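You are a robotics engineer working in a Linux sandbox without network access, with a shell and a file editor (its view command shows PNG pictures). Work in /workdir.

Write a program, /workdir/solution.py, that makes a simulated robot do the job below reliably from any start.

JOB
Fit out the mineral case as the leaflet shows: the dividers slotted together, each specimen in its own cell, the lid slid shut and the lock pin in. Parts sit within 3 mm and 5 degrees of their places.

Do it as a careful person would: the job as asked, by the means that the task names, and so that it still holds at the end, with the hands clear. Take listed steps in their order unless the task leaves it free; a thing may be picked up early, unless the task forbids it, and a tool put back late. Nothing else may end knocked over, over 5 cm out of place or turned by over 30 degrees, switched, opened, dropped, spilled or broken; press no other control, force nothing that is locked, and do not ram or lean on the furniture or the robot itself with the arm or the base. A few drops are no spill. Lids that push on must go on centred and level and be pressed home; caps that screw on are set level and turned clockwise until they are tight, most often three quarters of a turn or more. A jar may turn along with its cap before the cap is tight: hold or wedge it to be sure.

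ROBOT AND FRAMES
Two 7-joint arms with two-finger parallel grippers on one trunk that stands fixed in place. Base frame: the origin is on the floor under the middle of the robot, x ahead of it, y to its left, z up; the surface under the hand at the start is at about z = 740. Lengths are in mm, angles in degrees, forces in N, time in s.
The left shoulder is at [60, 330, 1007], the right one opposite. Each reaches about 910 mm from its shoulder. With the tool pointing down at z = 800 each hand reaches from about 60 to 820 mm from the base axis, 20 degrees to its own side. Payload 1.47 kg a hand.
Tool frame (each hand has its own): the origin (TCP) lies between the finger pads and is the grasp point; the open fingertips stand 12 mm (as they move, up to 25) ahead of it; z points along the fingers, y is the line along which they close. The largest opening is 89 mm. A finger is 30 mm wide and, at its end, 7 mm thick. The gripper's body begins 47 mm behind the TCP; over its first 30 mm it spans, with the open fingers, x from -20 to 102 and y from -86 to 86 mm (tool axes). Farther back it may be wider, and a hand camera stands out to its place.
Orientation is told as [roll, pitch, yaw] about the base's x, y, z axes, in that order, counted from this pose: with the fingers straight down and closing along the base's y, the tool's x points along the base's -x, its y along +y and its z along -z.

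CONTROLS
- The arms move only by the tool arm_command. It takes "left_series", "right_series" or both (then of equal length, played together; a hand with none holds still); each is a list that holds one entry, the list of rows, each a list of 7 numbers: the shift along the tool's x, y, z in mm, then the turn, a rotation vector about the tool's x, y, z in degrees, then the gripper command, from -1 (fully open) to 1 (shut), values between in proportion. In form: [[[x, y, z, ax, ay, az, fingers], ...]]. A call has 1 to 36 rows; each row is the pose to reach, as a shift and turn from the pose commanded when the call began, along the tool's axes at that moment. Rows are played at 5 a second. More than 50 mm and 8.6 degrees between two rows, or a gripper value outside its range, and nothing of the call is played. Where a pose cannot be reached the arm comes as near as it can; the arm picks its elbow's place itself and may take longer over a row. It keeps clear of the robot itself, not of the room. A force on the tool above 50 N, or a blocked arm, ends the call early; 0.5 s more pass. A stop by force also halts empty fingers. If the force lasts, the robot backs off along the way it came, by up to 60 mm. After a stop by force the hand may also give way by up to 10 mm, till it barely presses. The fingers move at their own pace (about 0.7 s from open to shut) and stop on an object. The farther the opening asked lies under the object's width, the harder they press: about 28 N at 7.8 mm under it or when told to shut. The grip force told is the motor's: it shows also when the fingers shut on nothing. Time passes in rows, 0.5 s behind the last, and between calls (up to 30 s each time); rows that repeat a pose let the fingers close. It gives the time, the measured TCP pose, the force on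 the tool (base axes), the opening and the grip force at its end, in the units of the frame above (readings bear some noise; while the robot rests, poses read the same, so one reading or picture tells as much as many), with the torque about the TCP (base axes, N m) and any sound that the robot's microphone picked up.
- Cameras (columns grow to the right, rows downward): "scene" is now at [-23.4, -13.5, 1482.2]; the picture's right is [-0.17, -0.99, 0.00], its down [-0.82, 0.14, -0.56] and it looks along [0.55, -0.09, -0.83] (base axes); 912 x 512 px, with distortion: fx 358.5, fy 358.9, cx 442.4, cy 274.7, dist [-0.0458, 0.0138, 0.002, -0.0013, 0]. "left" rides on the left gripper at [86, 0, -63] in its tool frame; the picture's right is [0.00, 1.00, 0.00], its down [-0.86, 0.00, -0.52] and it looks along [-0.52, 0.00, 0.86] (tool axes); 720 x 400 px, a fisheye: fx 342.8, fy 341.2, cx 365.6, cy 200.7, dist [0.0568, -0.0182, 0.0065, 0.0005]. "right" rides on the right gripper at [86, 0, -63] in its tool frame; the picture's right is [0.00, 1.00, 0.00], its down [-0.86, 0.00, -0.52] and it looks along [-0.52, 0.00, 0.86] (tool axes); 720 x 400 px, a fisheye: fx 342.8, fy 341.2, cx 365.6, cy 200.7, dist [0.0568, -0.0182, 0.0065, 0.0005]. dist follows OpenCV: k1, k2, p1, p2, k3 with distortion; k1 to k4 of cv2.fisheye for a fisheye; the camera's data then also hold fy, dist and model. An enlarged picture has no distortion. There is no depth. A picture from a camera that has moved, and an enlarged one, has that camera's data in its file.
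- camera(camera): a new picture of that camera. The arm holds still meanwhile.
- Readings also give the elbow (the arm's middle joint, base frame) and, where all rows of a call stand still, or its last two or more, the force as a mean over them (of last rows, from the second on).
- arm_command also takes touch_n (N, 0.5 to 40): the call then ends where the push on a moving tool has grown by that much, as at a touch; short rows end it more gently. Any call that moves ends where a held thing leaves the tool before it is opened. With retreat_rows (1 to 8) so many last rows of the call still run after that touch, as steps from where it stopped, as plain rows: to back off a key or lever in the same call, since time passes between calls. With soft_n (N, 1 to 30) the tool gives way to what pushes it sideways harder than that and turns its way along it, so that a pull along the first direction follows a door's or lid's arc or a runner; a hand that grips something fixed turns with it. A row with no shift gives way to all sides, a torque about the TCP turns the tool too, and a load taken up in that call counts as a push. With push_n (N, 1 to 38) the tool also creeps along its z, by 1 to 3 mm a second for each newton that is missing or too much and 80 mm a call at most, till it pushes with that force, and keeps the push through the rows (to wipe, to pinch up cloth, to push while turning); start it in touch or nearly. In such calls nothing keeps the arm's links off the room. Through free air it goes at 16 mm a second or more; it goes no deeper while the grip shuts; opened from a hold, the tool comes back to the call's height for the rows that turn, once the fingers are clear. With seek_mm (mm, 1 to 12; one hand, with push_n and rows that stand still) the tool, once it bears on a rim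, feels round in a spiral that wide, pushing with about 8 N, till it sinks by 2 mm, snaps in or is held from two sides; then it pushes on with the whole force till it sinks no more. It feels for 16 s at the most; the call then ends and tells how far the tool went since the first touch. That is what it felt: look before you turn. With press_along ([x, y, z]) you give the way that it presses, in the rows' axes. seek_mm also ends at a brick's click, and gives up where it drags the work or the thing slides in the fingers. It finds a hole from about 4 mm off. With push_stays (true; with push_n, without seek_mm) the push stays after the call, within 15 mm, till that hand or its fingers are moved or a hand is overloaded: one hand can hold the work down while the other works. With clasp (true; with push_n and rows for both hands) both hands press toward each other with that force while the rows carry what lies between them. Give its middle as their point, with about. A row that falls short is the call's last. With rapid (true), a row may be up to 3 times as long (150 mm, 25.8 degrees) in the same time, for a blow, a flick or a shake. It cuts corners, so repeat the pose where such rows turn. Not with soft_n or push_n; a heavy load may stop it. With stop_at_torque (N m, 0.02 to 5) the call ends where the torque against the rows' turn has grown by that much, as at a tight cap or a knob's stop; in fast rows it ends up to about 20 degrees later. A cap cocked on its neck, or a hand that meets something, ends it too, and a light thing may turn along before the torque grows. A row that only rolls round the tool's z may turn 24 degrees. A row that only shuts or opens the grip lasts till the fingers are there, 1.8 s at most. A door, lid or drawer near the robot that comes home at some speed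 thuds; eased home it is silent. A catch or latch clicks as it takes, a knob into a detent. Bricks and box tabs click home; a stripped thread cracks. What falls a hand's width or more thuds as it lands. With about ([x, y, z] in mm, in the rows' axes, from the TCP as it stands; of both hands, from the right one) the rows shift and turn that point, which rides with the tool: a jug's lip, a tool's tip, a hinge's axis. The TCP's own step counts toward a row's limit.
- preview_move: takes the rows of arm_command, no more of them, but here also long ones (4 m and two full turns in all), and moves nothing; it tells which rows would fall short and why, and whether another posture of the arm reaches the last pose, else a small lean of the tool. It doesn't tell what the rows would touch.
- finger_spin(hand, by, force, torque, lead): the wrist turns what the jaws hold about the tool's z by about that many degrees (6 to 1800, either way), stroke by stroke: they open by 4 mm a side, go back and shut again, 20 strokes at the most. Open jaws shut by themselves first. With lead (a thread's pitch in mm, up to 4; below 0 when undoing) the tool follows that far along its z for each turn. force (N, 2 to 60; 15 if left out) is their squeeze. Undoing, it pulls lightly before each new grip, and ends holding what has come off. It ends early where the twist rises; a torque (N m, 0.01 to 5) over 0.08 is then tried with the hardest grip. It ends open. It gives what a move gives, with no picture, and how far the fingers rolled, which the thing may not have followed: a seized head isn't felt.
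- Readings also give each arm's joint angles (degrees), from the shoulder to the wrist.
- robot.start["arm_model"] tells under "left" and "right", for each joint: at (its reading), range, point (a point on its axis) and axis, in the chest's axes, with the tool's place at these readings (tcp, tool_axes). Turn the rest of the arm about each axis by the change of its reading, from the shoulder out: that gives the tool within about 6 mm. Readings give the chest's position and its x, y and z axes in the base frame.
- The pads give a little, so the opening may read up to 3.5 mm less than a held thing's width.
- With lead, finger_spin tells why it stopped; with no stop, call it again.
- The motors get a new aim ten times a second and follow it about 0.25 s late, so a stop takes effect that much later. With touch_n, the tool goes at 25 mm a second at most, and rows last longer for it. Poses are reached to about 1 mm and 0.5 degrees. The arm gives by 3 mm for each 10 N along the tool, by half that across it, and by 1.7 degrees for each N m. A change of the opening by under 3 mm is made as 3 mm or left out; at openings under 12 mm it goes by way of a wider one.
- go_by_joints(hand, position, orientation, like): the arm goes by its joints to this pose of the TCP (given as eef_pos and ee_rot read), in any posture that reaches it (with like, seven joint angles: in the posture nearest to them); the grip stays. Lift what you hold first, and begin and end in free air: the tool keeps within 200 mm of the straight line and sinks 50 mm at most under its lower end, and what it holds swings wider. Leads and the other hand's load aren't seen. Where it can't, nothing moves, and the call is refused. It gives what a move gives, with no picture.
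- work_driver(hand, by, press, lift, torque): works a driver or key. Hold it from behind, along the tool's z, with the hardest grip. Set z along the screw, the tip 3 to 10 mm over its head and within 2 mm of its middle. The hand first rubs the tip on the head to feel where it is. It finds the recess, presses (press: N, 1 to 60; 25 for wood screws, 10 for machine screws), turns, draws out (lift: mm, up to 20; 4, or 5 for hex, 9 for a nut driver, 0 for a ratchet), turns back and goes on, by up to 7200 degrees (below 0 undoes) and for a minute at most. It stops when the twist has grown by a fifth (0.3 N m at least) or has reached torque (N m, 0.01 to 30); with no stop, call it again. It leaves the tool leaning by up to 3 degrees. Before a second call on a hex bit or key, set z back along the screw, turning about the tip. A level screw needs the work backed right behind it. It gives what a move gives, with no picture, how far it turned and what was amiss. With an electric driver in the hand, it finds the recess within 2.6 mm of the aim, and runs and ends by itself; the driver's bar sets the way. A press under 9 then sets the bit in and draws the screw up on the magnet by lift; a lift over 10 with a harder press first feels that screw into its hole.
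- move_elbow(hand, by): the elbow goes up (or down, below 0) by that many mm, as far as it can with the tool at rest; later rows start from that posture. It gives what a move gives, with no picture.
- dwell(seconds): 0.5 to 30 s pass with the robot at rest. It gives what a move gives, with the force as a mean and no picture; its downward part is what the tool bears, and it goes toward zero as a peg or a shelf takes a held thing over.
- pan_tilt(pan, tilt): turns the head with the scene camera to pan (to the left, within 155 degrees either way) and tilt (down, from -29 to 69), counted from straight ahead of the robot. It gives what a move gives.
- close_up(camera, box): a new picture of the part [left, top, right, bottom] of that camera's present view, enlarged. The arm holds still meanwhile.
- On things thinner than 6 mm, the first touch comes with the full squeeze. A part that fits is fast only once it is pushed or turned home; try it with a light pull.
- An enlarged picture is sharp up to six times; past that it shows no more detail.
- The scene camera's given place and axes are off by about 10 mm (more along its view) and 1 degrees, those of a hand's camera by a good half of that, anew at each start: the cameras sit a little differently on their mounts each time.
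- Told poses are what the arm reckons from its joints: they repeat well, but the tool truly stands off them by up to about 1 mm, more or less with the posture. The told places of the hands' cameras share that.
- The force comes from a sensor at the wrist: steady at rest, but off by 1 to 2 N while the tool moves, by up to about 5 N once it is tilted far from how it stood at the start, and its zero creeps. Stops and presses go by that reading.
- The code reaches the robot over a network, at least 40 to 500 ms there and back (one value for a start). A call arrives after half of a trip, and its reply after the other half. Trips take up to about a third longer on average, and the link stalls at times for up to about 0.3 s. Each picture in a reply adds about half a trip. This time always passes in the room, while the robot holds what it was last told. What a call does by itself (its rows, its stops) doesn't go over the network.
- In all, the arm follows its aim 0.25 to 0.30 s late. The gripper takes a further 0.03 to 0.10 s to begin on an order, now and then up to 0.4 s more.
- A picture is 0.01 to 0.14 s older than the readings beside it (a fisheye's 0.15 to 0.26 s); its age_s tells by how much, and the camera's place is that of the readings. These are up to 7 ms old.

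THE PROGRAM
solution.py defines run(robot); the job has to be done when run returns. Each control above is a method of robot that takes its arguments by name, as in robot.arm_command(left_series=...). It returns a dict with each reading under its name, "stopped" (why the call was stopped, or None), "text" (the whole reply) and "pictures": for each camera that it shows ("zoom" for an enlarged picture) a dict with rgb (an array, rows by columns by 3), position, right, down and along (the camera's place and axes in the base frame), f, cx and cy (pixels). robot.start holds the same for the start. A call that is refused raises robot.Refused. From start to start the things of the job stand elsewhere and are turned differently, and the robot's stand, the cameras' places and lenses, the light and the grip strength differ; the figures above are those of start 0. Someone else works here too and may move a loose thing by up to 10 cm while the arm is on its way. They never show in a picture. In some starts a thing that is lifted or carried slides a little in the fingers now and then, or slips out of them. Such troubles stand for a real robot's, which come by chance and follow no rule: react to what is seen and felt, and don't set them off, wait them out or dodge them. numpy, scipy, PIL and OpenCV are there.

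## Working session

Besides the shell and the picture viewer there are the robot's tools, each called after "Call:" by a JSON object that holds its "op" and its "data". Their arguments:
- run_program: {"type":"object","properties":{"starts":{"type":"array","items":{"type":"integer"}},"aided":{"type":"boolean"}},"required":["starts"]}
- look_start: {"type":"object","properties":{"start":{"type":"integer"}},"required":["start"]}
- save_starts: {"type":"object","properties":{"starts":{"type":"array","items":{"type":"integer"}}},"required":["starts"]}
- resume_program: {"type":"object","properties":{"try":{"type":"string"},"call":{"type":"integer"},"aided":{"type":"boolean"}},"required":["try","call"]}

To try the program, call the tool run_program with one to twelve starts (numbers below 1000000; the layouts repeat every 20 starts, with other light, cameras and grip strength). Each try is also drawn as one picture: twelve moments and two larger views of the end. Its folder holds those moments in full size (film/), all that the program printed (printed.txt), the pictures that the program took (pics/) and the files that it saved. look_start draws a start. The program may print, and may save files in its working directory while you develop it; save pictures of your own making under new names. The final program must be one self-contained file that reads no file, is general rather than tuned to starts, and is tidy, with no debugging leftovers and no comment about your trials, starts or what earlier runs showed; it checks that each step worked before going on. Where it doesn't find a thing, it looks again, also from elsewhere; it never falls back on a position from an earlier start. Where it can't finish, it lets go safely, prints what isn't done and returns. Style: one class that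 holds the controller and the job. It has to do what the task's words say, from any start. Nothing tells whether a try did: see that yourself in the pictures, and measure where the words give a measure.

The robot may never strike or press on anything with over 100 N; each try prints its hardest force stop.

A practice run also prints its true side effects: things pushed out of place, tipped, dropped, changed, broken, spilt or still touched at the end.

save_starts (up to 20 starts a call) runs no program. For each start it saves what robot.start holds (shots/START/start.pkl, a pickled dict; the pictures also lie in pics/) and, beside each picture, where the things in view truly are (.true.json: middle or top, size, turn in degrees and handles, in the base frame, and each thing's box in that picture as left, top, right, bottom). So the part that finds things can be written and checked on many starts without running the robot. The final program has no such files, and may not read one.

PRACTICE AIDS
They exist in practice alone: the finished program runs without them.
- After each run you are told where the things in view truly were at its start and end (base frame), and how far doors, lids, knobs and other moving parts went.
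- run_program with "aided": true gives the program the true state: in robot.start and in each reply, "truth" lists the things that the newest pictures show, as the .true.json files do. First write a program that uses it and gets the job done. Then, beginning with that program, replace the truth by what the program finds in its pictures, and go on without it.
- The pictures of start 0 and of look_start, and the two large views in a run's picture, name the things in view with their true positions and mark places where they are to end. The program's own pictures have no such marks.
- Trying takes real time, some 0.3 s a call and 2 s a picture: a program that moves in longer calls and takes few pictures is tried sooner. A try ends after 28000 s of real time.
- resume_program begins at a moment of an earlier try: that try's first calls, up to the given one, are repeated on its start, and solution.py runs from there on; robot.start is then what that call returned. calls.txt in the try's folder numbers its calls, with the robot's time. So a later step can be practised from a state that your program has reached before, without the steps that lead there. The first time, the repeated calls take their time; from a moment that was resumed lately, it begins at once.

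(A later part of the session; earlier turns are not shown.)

Call:
{"op": "run_program", "data": {"starts": [60,61,62,63,64,65,66,67,68,69]}}

```text
start 60: the program ran to its end; ended at 1119 s after 593 calls; force stops 0; side effects: none; picture: runs/041_start60/film.png
truly, at the start (base frame, mm): mineral case middle [447.0, -127.0, 765.0], turned 6.0 degrees; short divider middle [332.0, -410.0, 757.0], turned -82.0 degrees; short divider middle [361.0, -406.0, 757.0], turned -82.0 degrees; short divider middle [391.0, -402.0, 757.0], turned -82.0 degrees; long divider middle [421.0, -398.0, 757.0], turned -82.0 degrees; long divider middle [451.0, -394.0, 757.0], turned -82.0 degrees; pyrite specimen middle [649.0, 204.0, 755.0], turned -4.0 degrees; malachite specimen middle [559.0, 361.0, 755.0], turned -85.0 degrees; quartz specimen middle [573.0, 261.0, 755.0], turned -38.0 degrees; garnet specimen middle [442.0, 343.0, 753.0], turned 145.0 degrees; lapis specimen middle [406.0, 166.0, 754.0], turned 2.0 degrees; calcite specimen middle [593.0, 66.0, 753.0], turned -76.0 degrees; obsidian specimen middle [356.0, 285.0, 755.0], turned 60.0 degrees; sulphur specimen middle [661.0, -119.0, 755.0], turned 163.0 degrees; amethyst specimen middle [481.0, 216.0, 755.0], turned -150.0 degrees; galena specimen middle [395.0, 81.0, 754.0], turned -110.0 degrees
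truly, at the end (base frame, mm): mineral case middle [477.0, -108.0, 765.0], turned -61.0 degrees; short divider middle [502.0, -152.0, 757.0], turned 29.0 degrees; short divider middle [449.0, -57.0, 757.0], turned 29.0 degrees; short divider middle [475.0, -104.0, 757.0], turned 29.0 degrees; long divider middle [499.0, -91.0, 757.0], turned -61.0 degrees; long divider middle [452.0, -118.0, 757.0], turned -61.0 degrees; pyrite specimen middle [483.0, -7.0, 762.0], turned -60.0 degrees; malachite specimen middle [509.0, -55.0, 762.0], turned -61.0 degrees; quartz specimen middle [537.0, -102.0, 762.0], turned -61.0 degrees; garnet specimen middle [563.0, -149.0, 760.0], turned -61.0 degrees; lapis specimen middle [436.0, -35.0, 761.0], turned -61.0 degrees; calcite specimen middle [462.0, -82.0, 760.0], turned -62.0 degrees; obsidian specimen middle [490.0, -129.0, 762.0], turned -60.0 degrees; sulphur specimen middle [516.0, -175.0, 762.0], turned -61.0 degrees; amethyst specimen middle [388.0, -61.0, 762.0], turned -61.0 degrees; galena specimen middle [415.0, -107.0, 761.0], turned -61.0 degrees
place_specimen('pyrite',): it was lost on the way.
place_specimen('malachite',): the fingers missed it.
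place_specimen('sulphur',): it was lost on the way.
The case is fitted out and locked.

start 61: the program ran to its end; ended at 1115 s after 603 calls; force stops 0; side effects: none; picture: runs/041_start61/film.png
truly, at the start (base frame, mm): mineral case middle [599.0, -158.0, 765.0], turned -90.0 degrees; short divider middle [432.0, -458.0, 757.0], turned -98.0 degrees; short divider middle [462.0, -462.0, 757.0], turned -98.0 degrees; short divider middle [491.0, -466.0, 757.0], turned -98.0 degrees; long divider middle [521.0, -470.0, 757.0], turned -98.0 degrees; long divider middle [551.0, -474.0, 757.0], turned -98.0 degrees; pyrite specimen middle [580.0, 182.0, 755.0], turned 171.0 degrees; malachite specimen middle [455.0, -101.0, 755.0], turned 5.0 degrees; quartz specimen middle [615.0, 313.0, 755.0], turned -125.0 degrees; garnet specimen middle [774.0, -192.0, 753.0], turned -96.0 degrees; lapis specimen middle [777.0, -111.0, 754.0], turned 152.0 degrees; calcite specimen middle [673.0, 98.0, 753.0], turned -115.0 degrees; obsidian specimen middle [473.0, 194.0, 755.0], turned 81.0 degrees; sulphur specimen middle [433.0, -3.0, 755.0], turned -51.0 degrees; amethyst specimen middle [735.0, 324.0, 755.0], turned -173.0 degrees; galena specimen middle [750.0, 2.0, 754.0], turned -167.0 degrees
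truly, at the end (base frame, mm): mineral case middle [603.0, 65.0, 765.0], turned -113.0 degrees; short divider middle [583.0, 18.0, 757.0], turned -24.0 degrees; short divider middle [605.0, 68.0, 757.0], turned -23.0 degrees; short divider middle [626.0, 117.0, 757.0], turned -24.0 degrees; long divider middle [630.0, 57.0, 757.0], turned 67.0 degrees; long divider middle [579.0, 79.0, 757.0], turned 67.0 degrees; pyrite specimen middle [687.0, 120.0, 762.0], turned -114.0 degrees; malachite specimen middle [664.0, 70.0, 762.0], turned -113.0 degrees; quartz specimen middle [644.0, 21.0, 762.0], turned -114.0 degrees; garnet specimen middle [622.0, -29.0, 760.0], turned -113.0 degrees; lapis specimen middle [637.0, 142.0, 761.0], turned -114.0 degrees; calcite specimen middle [615.0, 93.0, 760.0], turned -114.0 degrees; obsidian specimen middle [594.0, 43.0, 762.0], turned -113.0 degrees; sulphur specimen middle [573.0, -7.0, 762.0], turned -114.0 degrees; amethyst specimen middle [587.0, 163.0, 762.0], turned -113.0 degrees; galena specimen middle [565.0, 114.0, 761.0], turned -114.0 degrees
The case is fitted out and locked.

start 62: the program ran to its end; ended at 1160 s after 572 calls; force stops 0; side effects: none; picture: runs/041_start62/film.png
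truly, at the start (base frame, mm): mineral case middle [574.0, -147.0, 765.0], turned -8.0 degrees; short divider middle [438.0, -431.0, 757.0], turned -88.0 degrees; short divider middle [468.0, -430.0, 757.0], turned -88.0 degrees; short divider middle [498.0, -429.0, 757.0], turned -88.0 degrees; long divider middle [528.0, -428.0, 757.0], turned -88.0 degrees; long divider middle [558.0, -427.0, 757.0], turned -88.0 degrees; pyrite specimen middle [599.0, 356.0, 755.0], turned 179.0 degrees; malachite specimen middle [592.0, 83.0, 755.0], turned -162.0 degrees; quartz specimen middle [638.0, 5.0, 755.0], turned -91.0 degrees; garnet specimen middle [423.0, 360.0, 753.0], turned 27.0 degrees; lapis specimen middle [611.0, 233.0, 754.0], turned -24.0 degrees; calcite specimen middle [635.0, 162.0, 753.0], turned -89.0 degrees; obsidian specimen middle [739.0, 335.0, 755.0], turned -160.0 degrees; sulphur specimen middle [691.0, 69.0, 755.0], turned -179.0 degrees; amethyst specimen middle [494.0, 126.0, 755.0], turned 95.0 degrees; galena specimen middle [509.0, 367.0, 754.0], turned 151.0 degrees
truly, at the end (base frame, mm): mineral case middle [579.0, -144.0, 765.0], turned 98.0 degrees; short divider middle [573.0, -93.0, 757.0], turned -172.0 degrees; short divider middle [587.0, -200.0, 757.0], turned -172.0 degrees; short divider middle [579.0, -147.0, 757.0], turned -172.0 degrees; long divider middle [607.0, -144.0, 757.0], turned 98.0 degrees; long divider middle [553.0, -151.0, 757.0], turned 98.0 degrees; pyrite specimen middle [537.0, -234.0, 762.0], turned 97.0 degrees; malachite specimen middle [530.0, -181.0, 762.0], turned 98.0 degrees; quartz specimen middle [523.0, -126.0, 762.0], turned 98.0 degrees; garnet specimen middle [516.0, -73.0, 760.0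], turned 98.0 degrees; lapis specimen middle [590.0, -227.0, 761.0], turned 99.0 degrees; calcite specimen middle [583.0, -173.0, 760.0], turned 97.0 degrees; obsidian specimen middle [577.0, -119.0, 762.0], turned 97.0 degrees; sulphur specimen middle [570.0, -66.0, 762.0], turned 98.0 degrees; amethyst specimen middle [644.0, -219.0, 762.0], turned 98.0 degrees; galena specimen middle [637.0, -166.0, 761.0], turned 98.0 degrees
The case is fitted out and locked.

start 63: the program ran to its end; ended at 851 s after 484 calls; force stops 0; side effects: none; picture: runs/041_start63/film.png
truly, at the start (base frame, mm): mineral case middle [434.0, -240.0, 765.0], turned -86.0 degrees; short divider middle [285.0, -504.0, 757.0], turned -94.0 degrees; short divider middle [315.0, -506.0, 757.0], turned -94.0 degrees; short divider middle [345.0, -508.0, 757.0], turned -94.0 degrees; long divider middle [375.0, -510.0, 757.0], turned -94.0 degrees; long divider middle [405.0, -512.0, 757.0], turned -94.0 degrees; pyrite specimen middle [467.0, 301.0, 755.0], turned -165.0 degrees; malachite specimen middle [263.0, 127.0, 755.0], turned 16.0 degrees; quartz specimen middle [550.0, 30.0, 755.0], turned -98.0 degrees; garnet specimen middle [586.0, -356.0, 753.0], turned -76.0 degrees; lapis specimen middle [270.0, -163.0, 754.0], turned 93.0 degrees; calcite specimen middle [440.0, 2.0, 753.0], turned -67.0 degrees; obsidian specimen middle [357.0, 105.0, 755.0], turned -49.0 degrees; sulphur specimen middle [334.0, -50.0, 755.0], turned -81.0 degrees; amethyst specimen middle [264.0, 43.0, 755.0], turned -28.0 degrees; galena specimen middle [538.0, 211.0, 754.0], turned 28.0 degrees
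truly, at the end (base frame, mm): mineral case middle [435.0, -239.0, 765.0], turned -86.0 degrees; short divider middle [439.0, -290.0, 757.0], turned 4.0 degrees; short divider middle [431.0, -182.0, 757.0], turned 4.0 degrees; short divider middle [435.0, -236.0, 757.0], turned 4.0 degrees; long divider middle [408.0, -238.0, 757.0], turned 94.0 degrees; long divider middle [462.0, -234.0, 757.0], turned 94.0 degrees; pyrite specimen middle [483.0, -152.0, 762.0], turned -86.0 degrees; malachite specimen middle [487.0, -205.0, 762.0], turned -85.0 degrees; quartz specimen middle [491.0, -259.0, 762.0], turned -86.0 degrees; garnet specimen middle [495.0, -314.0, 760.0], turned -86.0 degrees; lapis specimen middle [430.0, -155.0, 761.0], turned -86.0 degrees; calcite specimen middle [434.0, -209.0, 760.0], turned -86.0 degrees; obsidian specimen middle [438.0, -263.0, 762.0], turned -86.0 degrees; sulphur specimen middle [442.0, -317.0, 762.0], turned -86.0 degrees; amethyst specimen middle [376.0, -159.0, 762.0], turned -86.0 degrees; galena specimen middle [380.0, -213.0, 761.0], turned -86.0 degrees
slide_lid(): the fingers missed it.
The case is fitted out and locked.

start 64: the program ran to its end; ended at 1232 s after 583 calls; force stops 0; side effects: none; picture: runs/041_start64/film.png
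truly, at the start (base frame, mm): mineral case middle [403.0, -202.0, 765.0], turned -102.0 degrees; short divider middle [287.0, -451.0, 757.0], turned -101.0 degrees; short divider middle [317.0, -457.0, 757.0], turned -101.0 degrees; short divider middle [346.0, -462.0, 757.0], turned -101.0 degrees; long divider middle [376.0, -468.0, 757.0], turned -101.0 degrees; long divider middle [405.0, -474.0, 757.0], turned -101.0 degrees; pyrite specimen middle [355.0, 186.0, 755.0], turned -115.0 degrees; malachite specimen middle [311.0, 100.0, 755.0], turned -85.0 degrees; quartz specimen middle [321.0, 305.0, 755.0], turned -127.0 degrees; garnet specimen middle [435.0, 132.0, 753.0], turned 81.0 degrees; lapis specimen middle [418.0, -19.0, 754.0], turned -15.0 degrees; calcite specimen middle [516.0, 74.0, 753.0], turned -123.0 degrees; obsidian specimen middle [414.0, 317.0, 755.0], turned 68.0 degrees; sulphur specimen middle [609.0, 11.0, 755.0], turned -180.0 degrees; amethyst specimen middle [532.0, 218.0, 755.0], turned 49.0 degrees; galena specimen middle [634.0, -104.0, 754.0], turned -143.0 degrees
truly, at the end (base frame, mm): mineral case middle [404.0, -201.0, 765.0], turned -103.0 degrees; short divider middle [392.0, -250.0, 757.0], turned -13.0 degrees; short divider middle [404.0, -197.0, 757.0], turned -14.0 degrees; short divider middle [417.0, -145.0, 757.0], turned -13.0 degrees; long divider middle [378.0, -191.0, 757.0], turned 77.0 degrees; long divider middle [430.0, -203.0, 757.0], turned 77.0 degrees; pyrite specimen middle [476.0, -131.0, 762.0], turned -103.0 degrees; malachite specimen middle [463.0, -184.0, 762.0], turned -103.0 degrees; quartz specimen middle [450.0, -236.0, 762.0], turned -103.0 degrees; garnet specimen middle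 [438.0, -289.0, 760.0], turned -103.0 degrees; lapis specimen middle [423.0, -119.0, 761.0], turned -103.0 degrees; calcite specimen middle [411.0, -171.0, 760.0], turned -104.0 degrees; obsidian specimen middle [398.0, -225.0, 762.0], turned -104.0 degrees; sulphur specimen middle [386.0, -276.0, 762.0], turned -104.0 degrees; amethyst specimen middle [370.0, -105.0, 762.0], turned -103.0 degrees; galena specimen middle [358.0, -159.0, 761.0], turned -104.0 degrees
place_specimen('quartz',): it was lost on the way.
place_specimen('amethyst',): the fingers missed it.
place_specimen('amazonite',): it was lost on the way.
slide_lid(): it was lost on the way.
The case is fitted out and locked.

start 65: the program ran to its end; ended at 1058 s after 600 calls; force stops 0; side effects: none; picture: runs/041_start65/film.png
truly, at the start (base frame, mm): mineral case middle [495.0, -158.0, 765.0], turned -90.0 degrees; short divider middle [340.0, -445.0, 757.0], turned -90.0 degrees; short divider middle [370.0, -445.0, 757.0], turned -90.0 degrees; short divider middle [400.0, -445.0, 757.0], turned -90.0 degrees; long divider middle [430.0, -445.0, 757.0], turned -90.0 degrees; long divider middle [460.0, -445.0, 757.0], turned -90.0 degrees; pyrite specimen middle [460.0, 305.0, 755.0], turned -23.0 degrees; malachite specimen middle [637.0, 327.0, 755.0], turned 160.0 degrees; quartz specimen middle [585.0, 217.0, 755.0], turned -55.0 degrees; garnet specimen middle [339.0, -52.0, 753.0], turned -101.0 degrees; lapis specimen middle [504.0, 65.0, 754.0], turned -87.0 degrees; calcite specimen middle [582.0, 128.0, 753.0], turned -125.0 degrees; obsidian specimen middle [363.0, 296.0, 755.0], turned 169.0 degrees; sulphur specimen middle [343.0, 95.0, 755.0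], turned -174.0 degrees; amethyst specimen middle [470.0, 224.0, 755.0], turned -56.0 degrees; galena specimen middle [632.0, -140.0, 754.0], turned 172.0 degrees
truly, at the end (base frame, mm): mineral case middle [520.0, 24.0, 765.0], turned -113.0 degrees; short divider middle [500.0, -23.0, 757.0], turned -23.0 degrees; short divider middle [542.0, 76.0, 757.0], turned -23.0 degrees; short divider middle [521.0, 27.0, 757.0], turned -23.0 degrees; long divider middle [497.0, 37.0, 757.0], turned 67.0 degrees; long divider middle [546.0, 16.0, 757.0], turned 67.0 degrees; pyrite specimen middle [603.0, 79.0, 762.0], turned -114.0 degrees; malachite specimen middle [581.0, 29.0, 762.0], turned -113.0 degrees; quartz specimen middle [560.0, -20.0, 762.0], turned -114.0 degrees; garnet specimen middle [538.0, -70.0, 760.0], turned -113.0 degrees; lapis specimen middle [553.0, 101.0, 761.0], turned -113.0 degrees; calcite specimen middle [531.0, 52.0, 760.0], turned -113.0 degrees; obsidian specimen middle [512.0, 2.0, 762.0], turned -113.0 degrees; sulphur specimen middle [489.0, -48.0, 762.0], turned -113.0 degrees; amethyst specimen middle [504.0, 123.0, 762.0], turned -114.0 degrees; galena specimen middle [482.0, 74.0, 761.0], turned -114.0 degrees
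place_specimen('malachite',): it does not go into its cell.
slide_lid(): the lid does not run in its grooves.
The case is fitted out and locked.

start 66: the program ran to its end; ended at 1021 s after 484 calls; force stops 0; side effects: none; picture: runs/041_start66/film.png
truly, at the start (base frame, mm): mineral case middle [503.0, -223.0, 765.0], turned -90.0 degrees; short divider middle [314.0, -504.0, 757.0], turned -85.0 degrees; short divider middle [344.0, -501.0, 757.0], turned -85.0 degrees; short divider middle [374.0, -498.0, 757.0], turned -85.0 degrees; long divider middle [403.0, -496.0, 757.0], turned -85.0 degrees; long divider middle [433.0, -493.0, 757.0], turned -85.0 degrees; pyrite specimen middle [501.0, 235.0, 755.0], turned -89.0 degrees; malachite specimen middle [377.0, 268.0, 755.0], turned -37.0 degrees; quartz specimen middle [451.0, 122.0, 755.0], turned -41.0 degrees; garnet specimen middle [435.0, -14.0, 753.0], turned -14.0 degrees; lapis specimen middle [336.0, -199.0, 754.0], turned -166.0 degrees; calcite specimen middle [519.0, 13.0, 753.0], turned -86.0 degrees; obsidian specimen middle [353.0, 109.0, 755.0], turned 149.0 degrees; sulphur specimen middle [347.0, -127.0, 755.0], turned 179.0 degrees; amethyst specimen middle [616.0, -38.0, 755.0], turned -28.0 degrees; galena specimen middle [588.0, 164.0, 754.0], turned -114.0 degrees
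truly, at the end (base frame, mm): mineral case middle [505.0, -223.0, 765.0], turned -90.0 degrees; short divider middle [505.0, -273.0, 757.0], turned 0.0 degrees; short divider middle [506.0, -166.0, 757.0], turned 0.0 degrees; short divider middle [506.0, -220.0, 757.0], turned 0.0 degrees; long divider middle [533.0, -220.0, 757.0], turned 90.0 degrees; long divider middle [478.0, -220.0, 757.0], turned 90.0 degrees; pyrite specimen middle [560.0, -140.0, 762.0], turned -90.0 degrees; malachite specimen middle [559.0, -193.0, 762.0], turned -91.0 degrees; quartz specimen middle [559.0, -248.0, 762.0], turned -90.0 degrees; garnet specimen middle [560.0, -302.0, 760.0], turned -91.0 degrees; lapis specimen middle [505.0, -139.0, 761.0], turned -90.0 degrees; calcite specimen middle [506.0, -193.0, 760.0], turned -90.0 degrees; obsidian specimen middle [505.0, -248.0, 762.0], turned -90.0 degrees; sulphur specimen middle [505.0, -302.0, 762.0], turned -91.0 degrees; amethyst specimen middle [452.0, -138.0, 762.0], turned -90.0 degrees; galena specimen middle [451.0, -193.0, 761.0], turned -90.0 degrees
The case is fitted out and locked.

start 67: the program ran to its end; ended at 1190 s after 660 calls; force stops 0; side effects: none; picture: runs/041_start67/film.png
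truly, at the start (base frame, mm): mineral case middle [545.0, -262.0, 765.0], turned -27.0 degrees; short divider middle [395.0, -527.0, 757.0], turned -94.0 degrees; short divider middle [425.0, -529.0, 757.0], turned -94.0 degrees; short divider middle [455.0, -531.0, 757.0], turned -94.0 degrees; long divider middle [484.0, -533.0, 757.0], turned -94.0 degrees; long divider middle [514.0, -536.0, 757.0], turned -94.0 degrees; pyrite specimen middle [616.0, 162.0, 755.0], turned -6.0 degrees; malachite specimen middle [436.0, 286.0, 755.0], turned 89.0 degrees; quartz specimen middle [601.0, 86.0, 755.0], turned 129.0 degrees; garnet specimen middle [520.0, 278.0, 753.0], turned 59.0 degrees; lapis specimen middle [493.0, 22.0, 754.0], turned -28.0 degrees; calcite specimen middle [638.0, 3.0, 753.0], turned -68.0 degrees; obsidian specimen middle [375.0, 187.0, 755.0], turned 24.0 degrees; sulphur specimen middle [332.0, -205.0, 755.0], turned -8.0 degrees; amethyst specimen middle [469.0, 137.0, 755.0], turned 83.0 degrees; galena specimen middle [424.0, -56.0, 754.0], turned -103.0 degrees
truly, at the end (base frame, mm): mineral case middle [509.0, -228.0, 765.0], turned -63.0 degrees; short divider middle [533.0, -273.0, 757.0], turned 27.0 degrees; short divider middle [483.0, -177.0, 757.0], turned 27.0 degrees; short divider middle [508.0, -225.0, 757.0], turned 27.0 degrees; long divider middle [484.0, -237.0, 757.0], turned -63.0 degrees; long divider middle [532.0, -212.0, 757.0], turned -63.0 degrees; pyrite specimen middle [518.0, -128.0, 762.0], turned -63.0 degrees; malachite specimen middle [543.0, -176.0, 762.0], turned -62.0 degrees; quartz specimen middle [569.0, -224.0, 762.0], turned -62.0 degrees; garnet specimen middle [593.0, -271.0, 760.0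], turned -62.0 degrees; lapis specimen middle [471.0, -152.0, 761.0], turned -63.0 degrees; calcite specimen middle [496.0, -200.0, 760.0], turned -63.0 degrees; obsidian specimen middle [521.0, -249.0, 762.0], turned -63.0 degrees; sulphur specimen middle [547.0, -296.0, 762.0], turned -63.0 degrees; amethyst specimen middle [423.0, -177.0, 762.0], turned -63.0 degrees; galena specimen middle [448.0, -226.0, 761.0], turned -63.0 degrees
slide_lid(): the right hand did not get there.
slide_lid(): the fingers met something on their way down.
slide_lid(): the fingers met something on their way down.
slide_lid(): the right hand did not get there.
slide_lid(): the fingers met something on their way down.
slide_lid(): the right hand did not get there.
The case is fitted out and locked.

start 68: the program ran to its end; ended at 842 s after 473 calls; force stops 0; side effects: none; picture: runs/041_start68/film.png
truly, at the start (base frame, mm): mineral case middle [536.0, -159.0, 765.0], turned -87.0 degrees; short divider middle [390.0, -427.0, 757.0], turned -103.0 degrees; short divider middle [419.0, -434.0, 757.0], turned -103.0 degrees; short divider middle [448.0, -441.0, 757.0], turned -103.0 degrees; long divider middle [477.0, -447.0, 757.0], turned -103.0 degrees; long divider middle [507.0, -454.0, 757.0], turned -103.0 degrees; pyrite specimen middle [427.0, 339.0, 755.0], turned 51.0 degrees; malachite specimen middle [670.0, 235.0, 755.0], turned -96.0 degrees; quartz specimen middle [656.0, 312.0, 755.0], turned 118.0 degrees; garnet specimen middle [696.0, -135.0, 753.0], turned -154.0 degrees; lapis specimen middle [389.0, -33.0, 754.0], turned 174.0 degrees; calcite specimen middle [675.0, 22.0, 753.0], turned -66.0 degrees; obsidian specimen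 middle [560.0, 83.0, 755.0], turned -103.0 degrees; sulphur specimen middle [393.0, 231.0, 755.0], turned -100.0 degrees; amethyst specimen middle [469.0, 130.0, 755.0], turned -30.0 degrees; galena specimen middle [491.0, 215.0, 754.0], turned -135.0 degrees
truly, at the end (base frame, mm): mineral case middle [537.0, -158.0, 765.0], turned -88.0 degrees; short divider middle [539.0, -209.0, 757.0], turned 2.0 degrees; short divider middle [537.0, -155.0, 757.0], turned 2.0 degrees; short divider middle [535.0, -101.0, 757.0], turned 2.0 degrees; long divider middle [510.0, -156.0, 757.0], turned 92.0 degrees; long divider middle [564.0, -154.0, 757.0], turned 92.0 degrees; pyrite specimen middle [588.0, -72.0, 762.0], turned -89.0 degrees; malachite specimen middle [590.0, -127.0, 762.0], turned -88.0 degrees; quartz specimen middle [591.0, -180.0, 762.0], turned -88.0 degrees; garnet specimen middle [594.0, -234.0, 760.0], turned -88.0 degrees; lapis specimen middle [535.0, -74.0, 761.0], turned -88.0 degrees; calcite specimen middle [536.0, -128.0, 760.0], turned -88.0 degrees; obsidian specimen middle [538.0, -182.0, 762.0], turned -88.0 degrees; sulphur specimen middle [539.0, -236.0, 762.0], turned -88.0 degrees; amethyst specimen middle [480.0, -76.0, 762.0], turned -88.0 degrees; galena specimen middle [483.0, -131.0, 761.0], turned -88.0 degrees
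The case is fitted out and locked.

start 69: the program ran to its end; ended at 947 s after 495 calls; force stops 0; side effects: none; picture: runs/041_start69/film.png
truly, at the start (base frame, mm): mineral case middle [469.0, -219.0, 765.0], turned -90.0 degrees; short divider middle [264.0, -481.0, 757.0], turned -91.0 degrees; short divider middle [294.0, -481.0, 757.0], turned -91.0 degrees; short divider middle [324.0, -482.0, 757.0], turned -91.0 degrees; long divider middle [354.0, -483.0, 757.0], turned -91.0 degrees; long divider middle [384.0, -483.0, 757.0], turned -91.0 degrees; pyrite specimen middle [313.0, -40.0, 755.0], turned 166.0 degrees; malachite specimen middle [619.0, 146.0, 755.0], turned -45.0 degrees; quartz specimen middle [278.0, 44.0, 755.0], turned 107.0 degrees; garnet specimen middle [313.0, -182.0, 753.0], turned -137.0 degrees; lapis specimen middle [277.0, -297.0, 754.0], turned -74.0 degrees; calcite specimen middle [534.0, 96.0, 753.0], turned -57.0 degrees; obsidian specimen middle [421.0, -47.0, 755.0], turned 57.0 degrees; sulphur specimen middle [545.0, 315.0, 755.0], turned -4.0 degrees; amethyst specimen middle [629.0, 274.0, 755.0], turned 56.0 degrees; galena specimen middle [609.0, -141.0, 754.0], turned -175.0 degrees
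truly, at the end (base frame, mm): mineral case middle [470.0, -218.0, 765.0], turned -90.0 degrees; short divider middle [470.0, -269.0, 757.0], turned 0.0 degrees; short divider middle [470.0, -161.0, 757.0], turned 0.0 degrees; short divider middle [470.0, -215.0, 757.0], turned 0.0 degrees; long divider middle [497.0, -215.0, 757.0], turned 90.0 degrees; long divider middle [443.0, -215.0, 757.0], turned 90.0 degrees; pyrite specimen middle [524.0, -133.0, 762.0], turned -90.0 degrees; malachite specimen middle [524.0, -189.0, 762.0], turned -91.0 degrees; quartz specimen middle [524.0, -242.0, 762.0], turned -90.0 degrees; garnet specimen middle [524.0, -296.0, 760.0], turned -90.0 degrees; lapis specimen middle [471.0, -135.0, 761.0], turned -90.0 degrees; calcite specimen middle [470.0, -187.0, 760.0], turned -91.0 degrees; obsidian specimen middle [471.0, -242.0, 762.0], turned -89.0 degrees; sulphur specimen middle [470.0, -296.0, 762.0], turned -91.0 degrees; amethyst specimen middle [416.0, -135.0, 762.0], turned -91.0 degrees; galena specimen middle [416.0, -188.0, 761.0], turned -91.0 degrees
The case is fitted out and locked.
```

```bash
cd /workdir && ls && wc -l src/*.py && cat sm && cat lg && ./sm 041
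```

```text
__pycache__
ba.py
build.sh
colours.pkl
dev.py
drop.py
dsets.py
e1.py
e2.py
e3.py
e4.py
e5.py
e6.py
e7.py
e8.py
e9.py
ed.py
f2.py
f3.py
fit.py
ik.py
lab.py
lay.py
lg
main.py
mon.py
off.py
p1.py
p2.py
p3.py
p4.py
p5.py
pics
r1.py
r10.py
r11.py
r12.py
r13.py
r14.py
r15.py
r2.py
r3.py
r4.py
r5.py
r6.py
r7.py
r8.py
r9.py
refit.pkl
refit0.pkl
roams.pkl
roams2.pkl
runs
s1.py
s2.py
s3.py
s3_0.txt
s3_1.txt
s4.py
s5.py
s6.py
s7.py
s8.py
shots
sm
solution.py
src
sroam0.pkl
sroam1.pkl
start0
state.pkl
survey.pkl
t1.py
t10.py
t11.py
t12.py
t13.py
t14.py
t15.py
t16.py
t17.py
t18.py
t19.py
t2.py
t20.py
t21.py
t22.py
t23.py
t24.py
t25.py
t26.py
t3.py
t4.py
t5.py
t6.py
t7.py
t8.py
t9.py
u1.py
u2.py
u3.py
v.py
xs.py
   174 src/00_head.py
    29 src/10_init.py
    97 src/20_motion.py
    90 src/25_hands.py
   102 src/30_camera.py
   122 src/40_models.py
   231 src/50_fit.py
   313 src/60_table.py
   188 src/70_case.py
   525 src/80_job.py
  1871 total
#!/bin/bash
# sm RUN: troubles per start
for d in /workdir/runs/$1*; do echo "## $(basename $d) calls $(grep -c '^#' $d/log.txt) slips $(grep -c 'left the tool' $d/log.txt)"; awk '/=====/{s=$2 $3} /TROUBLE/{print "  " s, NR, $0} /Traceback|Error/{print}' $d/log.txt | cut -c1-150 | head -${2:-8}; done
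#!/bin/bash
# lg RUN [from-pattern] [n]: compact log
f=$(ls -d /workdir/runs/$1*|head -1)/log.txt
sed -E 's/ q\[[^]]*\]//; s/stopped in row ([0-9]+) \((left|right) hand\): /r\1 /; s/the force on the tool changed by/dF/' $f | awk -v p="${2:-=====}" '$0~p{f=1} f' | head -${3:-60} | cut -c1-${W:-190}
## 041_start60 calls 497 slips 2
  place_specimen('pyrite',) 170    TROUBLE it was lost on the way
  place_specimen('malachite',) 239    TROUBLE the fingers missed it
  place_specimen('sulphur',) 424    TROUBLE it was lost on the way
## 041_start61 calls 513 slips 0
## 041_start62 calls 484 slips 0
## 041_start63 calls 402 slips 0
  slide_lid() 483    TROUBLE the fingers missed it
## 041_start64 calls 485 slips 3
  place_specimen('quartz',) 227    TROUBLE it was lost on the way
  place_specimen('amethyst',) 434    TROUBLE the fingers missed it
  place_specimen('amazonite',) 540    TROUBLE it was lost on the way
  slide_lid() 607    TROUBLE it was lost on the way
## 041_start65 calls 507 slips 0
## 041_start66 calls 402 slips 0
## 041_start67 calls 561 slips 0
  slide_lid() 514    TROUBLE the right hand did not get there
  slide_lid() 639    TROUBLE the right hand did not get there
  slide_lid() 687    TROUBLE the right hand did not get there
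## 041_start68 calls 392 slips 0
## 041_start69 calls 412 slips 0
```

```bash
cd /workdir && cat src/00_head.py src/10_init.py src/20_motion.py src/25_hands.py
```

```text
"""Fits out the mineral case: dividers, twelve specimens, sliding lid and lock pin.

Every part is found by fitting a model of its edges to the pictures. The hand cameras are
calibrated on the case, each part is looked at just before it is gripped and again in the
fingers, and each step is checked by touch or sight before the next one begins.

Poses are 4 x 4 matrices in mm, angles are in degrees. A part's frame has its origin on its
underside. The case's x points to the low wall that the lid enters over, its y to the back.
"""
from types import SimpleNamespace

import cv2
import numpy as np
from numpy.linalg import inv, norm
from scipy import fft, ndimage
from scipy.optimize import linear_sum_assignment
from scipy.sparse import csgraph, csr_matrix
from scipy.spatial.transform import Rotation


def rot(axis, angle):
    matrix = np.eye(4)
    matrix[:3, :3] = Rotation.from_euler(axis, angle, degrees=True).as_matrix()
    return matrix


def shift(x, y, z):
    matrix = np.eye(4)
    matrix[:3, 3] = x, y, z
    return matrix


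def nudge(step):
    """The pose for a shift and a rotation vector."""
    matrix = shift(*step[:3])
    matrix[:3, :3] = Rotation.from_rotvec(step[3:6], degrees=True).as_matrix()
    return matrix


def step_of(pose):
    return np.r_[pose[:3, 3], Rotation.from_matrix(pose[:3, :3]).as_rotvec(degrees=True)]


def apply(pose, points):
    return np.asarray(points, float) @ pose[:3, :3].T + pose[:3, 3]


def wrap(angle):
    return (angle + 180.0) % 360.0 - 180.0


def swing_of(pose):
    """The rotation vector that leans the pose's z from the vertical to where it points."""
    axis = np.cross((0.0, 0.0, np.copysign(1.0, pose[2, 2])), pose[:3, 2])
    return axis * tilt_of(pose) / max(norm(axis), 1e-9)


def yaw_of(pose):
    """The turn about the vertical that is left when the lean is taken out."""
    upright = nudge(np.r_[0, 0, 0, -swing_of(pose)]) @ pose
    return np.degrees(np.arctan2(-upright[0, 1], upright[1, 1]))


def tilt_of(pose):
    return np.degrees(np.arccos(np.clip(abs(pose[2, 2]), 0.0, 1.0)))


def flat(x, y, z, yaw):
    return shift(x, y, z) @ rot("z", yaw)


def tool_at(x, y, z, yaw, lean=0.0):
    """The tool pointing down; a positive lean raises the camera's side."""
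    return flat(x, y, z, yaw) @ rot("y", 180.0 + lean)


def grips(x, y, z, turns, leans=(0,)):
    """Tool poses in a part's frame with this point of it 4 mm inside the pads' ends.
    A leaning finger takes it near its lower corner, which so stays off the ground."""
    return [tool_at(x, y, z, turn, lean) @ shift(np.clip(lean / 4.0, -7.5, 7.5), 0, -21)
            for lean in leans for turn in turns]


def corners(x, y, z=0.0):
    return np.array([(a, b, z) for a in x for b in y], float)


TABLE = 740.0
CRUISE = TABLE + 105.0
MAP_X, MAP_Y = np.arange(120.0, 1000.0, 5.0), np.arange(-900.0, 700.0, 5.0)
CARD_SLOPE = 0.5

SHOULDER = {"right": np.array([60.0, -330.0, 1007.0]), "left": np.array([60.0, 330.0, 1007.0])}
HOME = {hand: (tool_at(400, at[1], 1000, 180), (0, -27, 0, 137, 0, 70, 0)) for hand, at in SHOULDER.items()}
PARKED = {"left": (tool_at(200, 640, 1050, 240), (-66, -27, 0, 129, 0, 78, -6)),
          "right": (tool_at(250, -560, 1050, 180), (0, -46, -34, 133, -24, 87, -24))}
WRIST_BACK, WRIST_SIDE, STRETCH, ROLL_LIMIT = 247.0, 76.0, (130.0, 634.0), 160.0
HAND = np.vstack([corners((-15, 15), (-30, 30), 25), corners((-30, 30), (-75, 75), -47),
                  corners((105,), (-30, 30), -47), corners((-50, 50), (-50, 50), -150)])
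CAMERA_MOUNT = shift(86.0, 0.0, -63.0) @ rot("xyz", [-31.1, 0.0, 90.0])
FULL_GAP = 88.8
FINGERTIP = ([0.0, 6.5, 22.0, 44.0, 66.0, 89.0], [24.1, 24.8, 25.2, 23.6, 19.7, 13.0])

FLOOR, LEDGE, RIM = 7.0, 41.0, 51.0
CASE_OUTLINE = corners((-122.5, 122.5), (-92, 92))
PITCH, GRID_X = 54.0, -3.5
HOLE_X, HANDLE_TOP, LID_NOSE = 114.5, 18.0, -117.0
PIN_HEAD, PIN_SHAFT = 14.8, 27.5
PIN_SEAT = shift(HOLE_X, 0.0, LEDGE + HANDLE_TOP) @ rot("y", 90.0)
# The way of the lid's nose into the grooves: x, y, height, dip and skew. One corner goes in first
# and is laid against its wall, which leaves the other one room to follow.
LID_ENTRY = ((135, -5, 5, 1.5, 5), (122.5, -5, 5, 1.5, 5), (122.5, 2.5, 5, 1.5, 5), (111, 1.5, 5, 1.5, 0),
             (111, 0.5, -3, 1.5, 0), (97, 0, -2, 1.2, 0), (80, 0, -1, 0.8, 0), (50, 0, 0, 0.4, 0),
             (20, 0, 0.4, 0.1, 0), (-40, 0, 0.6, 0, 0), (-100, 0, 0.6, 0, 0))
DIVIDER_LENGTH = {"long": 218.0, "short": 164.0}
DIVIDER_HEIGHT, BASE_TOP = 20.0, 6.0
DIVIDER_SEATS = [("long", flat(GRID_X, y * PITCH, FLOOR, 0.0)) for y in (0.5, -0.5)] + [
    ("short", flat(GRID_X + x * PITCH, 0.0, FLOOR, 90.0)) for x in (-1, 0, 1)]
NOTCHES = {"long": (-PITCH, 0.0, PITCH), "short": (-PITCH / 2.0, PITCH / 2.0)}
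RAILS = [(x - 8, x + 8, -45, 45, -7, 7) for x in (-60, 60)]
WALL_TOPS = {"long": flat(-10.0, 87.5, RIM, 0.0), "short": flat(-118.0, 0.0, RIM, 90.0)}
KEY = [["pyrite", "malachite", "quartz", "garnet"],
       ["lapis", "calcite", "obsidian", "sulphur"],
       ["amethyst", "galena", "rhodonite", "amazonite"]]
CELLS = {name: shift(GRID_X + (column - 1.5) * PITCH, (1 - row) * PITCH, FLOOR)
         for row, names in enumerate(KEY) for column, name in enumerate(names)}

# Each mineral's red, green and blue, as logarithms of their ratios to those of its white base.
COLOURS = {"pyrite": (-0.26, -0.48, -1.21), "malachite": (-1.33, -0.45, -0.83), "quartz": (0.13, 0.15, 0.22),
           "garnet": (-0.56, -1.55, -1.5), "lapis": (-0.85, -0.59, 0.06), "calcite": (0.24, -0.03, -0.75),
           "obsidian": (-1.4, -1.4, -1.4), "sulphur": (0.05, -0.03, -1.36), "amethyst": (-0.51, -0.86, -0.2),
           "galena": (-0.9, -0.9, -0.85), "rhodonite": (0.17, -0.25, -0.07), "amazonite": (-0.48, 0.07, 0.08)}

# The labels' capitals are 30 units wide, but for these.
LETTER_WIDTHS = {"I": 16, "M": 39, "P": 25, "S": 23, **dict.fromkeys("GHOQ", 32), **dict.fromkeys("ELT", 28)}

# Grips, the better ones first. A specimen goes into its cell with the fingers closing from front to back.
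SQUARE_GRIPS = grips(0, 2, 16, (0, 180))
SPECIMEN_GRIPS = (grips(0, 2, 16, (0, 180), (0, 10, 20, -15, 30)) + grips(0, 2, 16, (90, 270), (0, 10, 20, -15, 30))
                  + grips(0, 2, 16, range(0, 360, 30), (30, 40)))
# Grips on a specimen that has slipped, each with its opening and the angle at which it sets the specimen down.
# One that has fallen over is taken by its base's edges and stood up so far that it drops back onto its base.
STRAY_GRIPS = [(grip, opening, 0) for opening in (46.0, 39.0, 34.0) for grip in grips(0, 0, 16, (0, 90, 180, 270), (0, 20, -20, 40))] + [
    (grips(5, 0, 4, (turn,), (side * lean,))[0], 58.0, lean - most)
    for turn, side, most in ((0, 1, 50), (180, -1, 30)) for lean in (70, 80, 90, 100)]
DIVIDER_GRIP = {kind: grips(75.0 - length / 2.0, 0, 10, (0,))[0] for kind, length in DIVIDER_LENGTH.items()}
LID_GRIPS = grips(HOLE_X, 0, 10, (-90, 90)) + grips(HOLE_X, 0, 12, (-90, 90), (10, 20, -10))
WALL_GRIPS = grips(-118, 0, RIM - 6, (90, 270)) + [grip for y in (-87.5, 87.5)
                                                   for grip in grips(0, y, RIM - 6, (0, 180))]
PIN_GRIPS = grips(-7, 0, -1, (180, 0))
# For a pin that lies close to something: aslant, by its ends, and with the pads' edges.
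CRAMPED_PIN_GRIPS = [grip @ shift(side, 0, 0) for turn in (0, 15, -15, 90, 30, -30, 75, -75, 45, -45, 60, -60)
                     for grip in grips(13.4 * abs(np.sin(np.radians(turn))) - 7.0, 0, -1, (turn + 180, turn))
                     for side in (0, 10, -10)]
LEANING_PIN_GRIP = tool_at(-7, 0, 0, 180, 50) @ shift(9, 0, -17)

# The left tool as it takes the end of a divider that lies level in the air along the base's y.
HANDOVER = shift(430.0, 50.0, 930.0) @ rot("x", 90.0)
BEFORE_HANDOVER = (HANDOVER @ shift(0, 0, -200), (-26, 20, 0, 132, 67, 102, -65))

# Ways to turn a colour into one value in which a part is brighter than what lies round it.
SHADES = {"wood on red": lambda tone: tone[..., 1], "wood on green": lambda tone: tone[..., 0] - tone[..., 1],
          "brass": lambda tone: 2.0 * (tone[..., 1] - tone[..., 2]),
          "white": lambda tone: 2.5 * tone.min(-1) - 1.5 * tone.max(-1)}

# How far a fit may move a pose: shifts along and turns about the part's own axes.
ON_TABLE = (10.0, 10.0, 0.0, 0.0, 0.0, 10.0)
NEARLY_LEVEL = (10.0, 10.0, 10.0, 1.0, 1.0, 10.0)
FLAT_ON_TABLE = (10.0, 10.0, 1.5, 0.0, 0.0, 10.0)


class MineralCaseJob:
    """The controller of both arms and the job that it does with them."""

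    def __init__(self, robot):
        self.robot = robot
        self.reading = robot.start
        self.aim = {hand: self.told_pose(hand) for hand in SHOULDER}
        self.grip = {hand: self.gap(hand) for hand in SHOULDER}
        self.lens = dict(robot.start["pictures"])
        self.correction = {camera: np.zeros(7) for camera in ("scene", "left", "right")}
        self.models = {"lid": self.lid_model(True), "lid in grooves": self.lid_model(False), "pin": self.pin_model(),
                       "pin on its head": self.collar_model(),
                       "base": self.specimen_model(False), "specimen": self.specimen_model(True),
                       "long": self.divider_model("long"), "short": self.divider_model("short")}
        self.words = {name: self.word_shape(self.printed(name)) for name in CELLS}
        self.active = None
        self.load = None
        self.occupied = self.to_cards = None
        self.case = None
        self.loose = {}
        self.sought, self.slips = None, {}
        self.rack, self.bumps = [], []
        self.random = np.random.default_rng(0)
        self.seated = []
        self.filled = []
        self.lid_on = self.pin_in = False

    @staticmethod
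    def require(condition, complaint):
        if not condition:
            raise RuntimeError(complaint)

    # ---------------------------------------------------------------- motion

    def told_pose(self, hand):
        return (shift(*self.reading[f"{hand}_eef_pos"]) @ rot("xyz", self.reading[f"{hand}_ee_rot"])
                @ rot("y", 180.0))

    def gap(self, hand):
        return self.reading[f"{hand}_finger_gap"]

    def force(self, hand):
        return np.array(self.reading.get(f"{hand}_mean force", self.reading[f"{hand}_force"]))

    @staticmethod
    def fingertip(gap):
        """How far the fingertips stand ahead of the TCP at this opening."""
        return float(np.interp(gap, *FINGERTIP))

    def play(self, hand, poses, gap=None, **options):
        """Sends the poses as rows. Tells whether all of them were reached."""
        if gap is not None:
            self.grip[hand] = gap
        fingers = float(np.clip(1.0 - 2.0 * self.grip[hand] / FULL_GAP, -1.0, 1.0))
        for first in range(0, len(poses), 36):
            batch = poses[first:first + 36]
            origin = inv(self.aim[hand])
            rows = [[*map(float, step_of(origin @ pose)), fingers] for pose in batch]
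            self.reading = self.robot.arm_command(**{f"{hand}_series": [rows]}, **options)
            miss = step_of(inv(batch[-1]) @ self.told_pose(hand))
            short = bool(self.reading["stopped"]) or "out of reach" in self.reading["text"]
            adrift = norm(miss[:3]) > 8.0 or norm(miss[3:]) > 4.0
            self.aim[hand] = self.told_pose(hand) if short or adrift or "push_n" in options else batch[-1]
            if short or (adrift and "push_n" not in options):
                return False
        return True

    @staticmethod
    def between(start, end, stride, turn=7.0):
        """Evenly spaced poses on the straight way from one pose to another."""
        way = step_of(inv(start) @ end)
        count = int(np.ceil(max(norm(way[:3]) / stride, norm(way[3:]) / turn, 1.0)))
        return [start @ nudge(way * k / count) for k in range(1, count + 1)]

    def move(self, hand, *goals, stride=30.0, turn=7.0, gap=None, **options):
        """Goes through the goals on straight lines."""
        poses = [self.aim[hand]]
        for goal in goals:
            poses += self.between(poses[-1], goal, stride, turn)
        return self.play(hand, poses[1:], gap, **options)

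    def set_gap(self, hand, gap):
        self.play(hand, [self.aim[hand]] * 3, gap)
        return self.gap(hand)

    def rest(self, seconds=0.5):
        self.reading = self.robot.dwell(seconds=seconds)

    @staticmethod
    def bearing(hand, pose):
        offset = pose[:2, 3] - SHOULDER[hand][:2]
        return np.degrees(np.arctan2(offset[1], offset[0]))

    def roll(self, hand, pose):
        """The last joint's angle with the elbow up; it cannot pass through 180."""
        return wrap(180.0 - yaw_of(pose) + self.bearing(hand, pose))

    def sweep(self, hand, start, end, stride):
        """Like between, but the tool leans and turns separately, the way round that the last joint allows."""
        turn = (self.bearing(hand, end) - self.roll(hand, end)
                - self.bearing(hand, start) + self.roll(hand, start))
        way, lean = end[:3, 3] - start[:3, 3], swing_of(end) - swing_of(start)
        count = int(np.ceil(max(norm(way) / stride, (abs(turn) + norm(lean)) / 8.0, 1.0)))
        return [nudge(np.r_[start[:3, 3] + way * part, swing_of(start) + lean * part])
                @ tool_at(0, 0, 0, yaw_of(start) + turn * part) for part in np.arange(1, count + 1) / count]

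    def go_by_joints(self, hand, pose, like):
        angles = Rotation.from_matrix((pose @ rot("y", 180.0))[:3, :3]).as_euler("xyz", degrees=True)
        self.reading = self.robot.go_by_joints(hand=hand, position=pose[:3, 3].tolist(),
                                               orientation=angles.tolist(), like=list(like))
        self.aim[hand] = self.told_pose(hand)

    def travel(self, hand, goal, height, gap=None, stride=45.0):
        """Goes up to that height of the TCP if it is lower, across, and down to the goal."""
        start = self.aim[hand]
        up, over = (shift(0, 0, max(0.0, height - pose[2, 3])) @ pose for pose in (start, goal))
        poses = self.between(start, up, 25.0) if up[2, 3] > start[2, 3] + 1.0 else []
        poses += self.sweep(hand, up, over, stride)
        if over[2, 3] > goal[2, 3] + 1.0:
            poses += self.between(over, goal, 25.0)
        if self.play(hand, poses, gap):
            return True
        return not self.reading["stopped"] and norm((goal - self.aim[hand])[:3, 3]) < 25.0 and self.move(hand, goal)

    def feel(self, hand, goal, force, stride=2.5):
        """Goes slowly toward the goal till it touches. Returns how far from it the tool stands."""
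        self.move(hand, goal, stride=stride, touch_n=force)
        return norm(goal[:3, 3] - self.aim[hand][:3, 3])

    # ---------------------------------------------------------------- what the hands can do, and doing it

    def usable(self, hand, pose, spare=0.0):
        """Whether the arm reaches this pose with its elbow up, and the hand stays off the cards."""
        wrist = apply(pose, (0, 0, -WRIST_BACK)) - SHOULDER[hand]
        along = wrist @ pose[:3, 2]
        stretch = np.hypot(along, norm(wrist - along * pose[:3, 2]) - WRIST_SIDE)
        return (STRETCH[0] + spare < stretch < STRETCH[1] - spare
                and abs(self.roll(hand, pose)) < ROLL_LIMIT - spare / 2.0
                and self.clear_of_cards(apply(pose, HAND), 5.0 + spare))

    def choose(self, options, poses, hands=tuple(SHOULDER), spare=0.0):
        """The first grip with which a hand can hold a part at all these poses, and that hand."""
        for grip in options:
            for hand in hands:
                if all(self.usable(hand, pose @ grip, spare) for pose in poses):
                    return hand, grip
        return None

    def viewpoint(self, hand, point, distance, turn=0.0, side=0.0, back=0.0):
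        """A pose from which the hand's camera sees the point; the tool leans if the point is far."""
        target = shift(*point)
        for lean in (0, 10, 20, 30, 40, -15):
            pose = (target @ tool_at(0, 0, 0, 180.0 + self.bearing(hand, target), lean)
                    @ rot("z", turn) @ shift(back, side, -distance))
            if self.usable(hand, pose):
                return pose
        return None

    def park(self):
        """Takes the working arm out of the scene camera's view of the table."""
        if self.active:
            self.travel(self.active, HOME[self.active][0], CRUISE)
            self.go_by_joints(self.active, *PARKED[self.active])
            self.active = None

    def use(self, hand):
        """One arm works at a time; the other one is parked."""
        if hand != self.active:
            self.park()
            self.map_table()
            self.go_by_joints(hand, *HOME[hand])
            self.active = hand

    def go(self, hand, pose, gap=None):
        """Takes the empty hand there; if the straight way is too far out, by way of its home."""
        self.use(hand)
        if not self.travel(hand, pose, CRUISE, gap):
            self.travel(hand, HOME[hand][0], CRUISE)
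            self.require(self.travel(hand, pose, CRUISE), f"the {hand} hand did not get there")

    def grasp(self, hand, pose, widths, opening, slack=3.0):
        """Comes in along the fingers and shuts them on something within these widths."""
        short = self.feel(hand, pose, 5.0, 4.0)
        self.require_clear(hand, short < slack)
        if short > 0.1:
            self.move(hand, self.aim[hand] @ shift(0, 0, -1))
        self.shut(hand, widths, opening)

    def require_clear(self, hand, clear):
        """If the fingertips have met something, their place is noted, so that the next grip avoids it."""
        if not clear:
            half, tip = self.gap(hand) / 2.0 + 9.0, self.fingertip(self.gap(hand))
            self.bumps.append((self.aim[hand], [(-15, 15, -half, half, tip - 2.0, tip + 2.0)]))
            raise RuntimeError("the fingers met something on their way down")

    def shut(self, hand, widths, opening):
        self.require(widths[0] < self.set_gap(hand, 0.0) < widths[1], "the fingers missed it")
        self.load = SimpleNamespace(origin=self.aim[hand], opening=opening)

    def lift(self, hand, height=25.0):
        self.require(self.move(hand, shift(0, 0, height) @ self.aim[hand], stride=7.0), "it was lost as it was lifted")

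    def carry(self, hand, pose):
        self.require(self.travel(hand, pose, CRUISE, stride=30.0) and self.gap(hand) > 1.5, "it was lost on the way")

    def release(self, hand, gap, retreat=60.0):
        self.set_gap(hand, gap)
        self.load = None
        start = self.aim[hand]
        self.play(hand, self.between(start, start @ shift(0, 0, -24), 8.0)
                  + self.between(start @ shift(0, 0, -24), start @ shift(0, 0, -retreat), 25.0))

    def set_down(self, hand, pose):
        """Carries the load to this pose of the tool and leaves it there, if it bears on the table."""
        self.carry(hand, pose @ shift(0, 0, -45))
        self.feel(hand, pose @ shift(0, 0, -8), 4.0, 4.0)
        self.require(self.feel(hand, shift(0, 0, -2) @ pose, 3.0) < 20.0, "its place on the table is taken")
        self.release(hand, self.load.opening)
```

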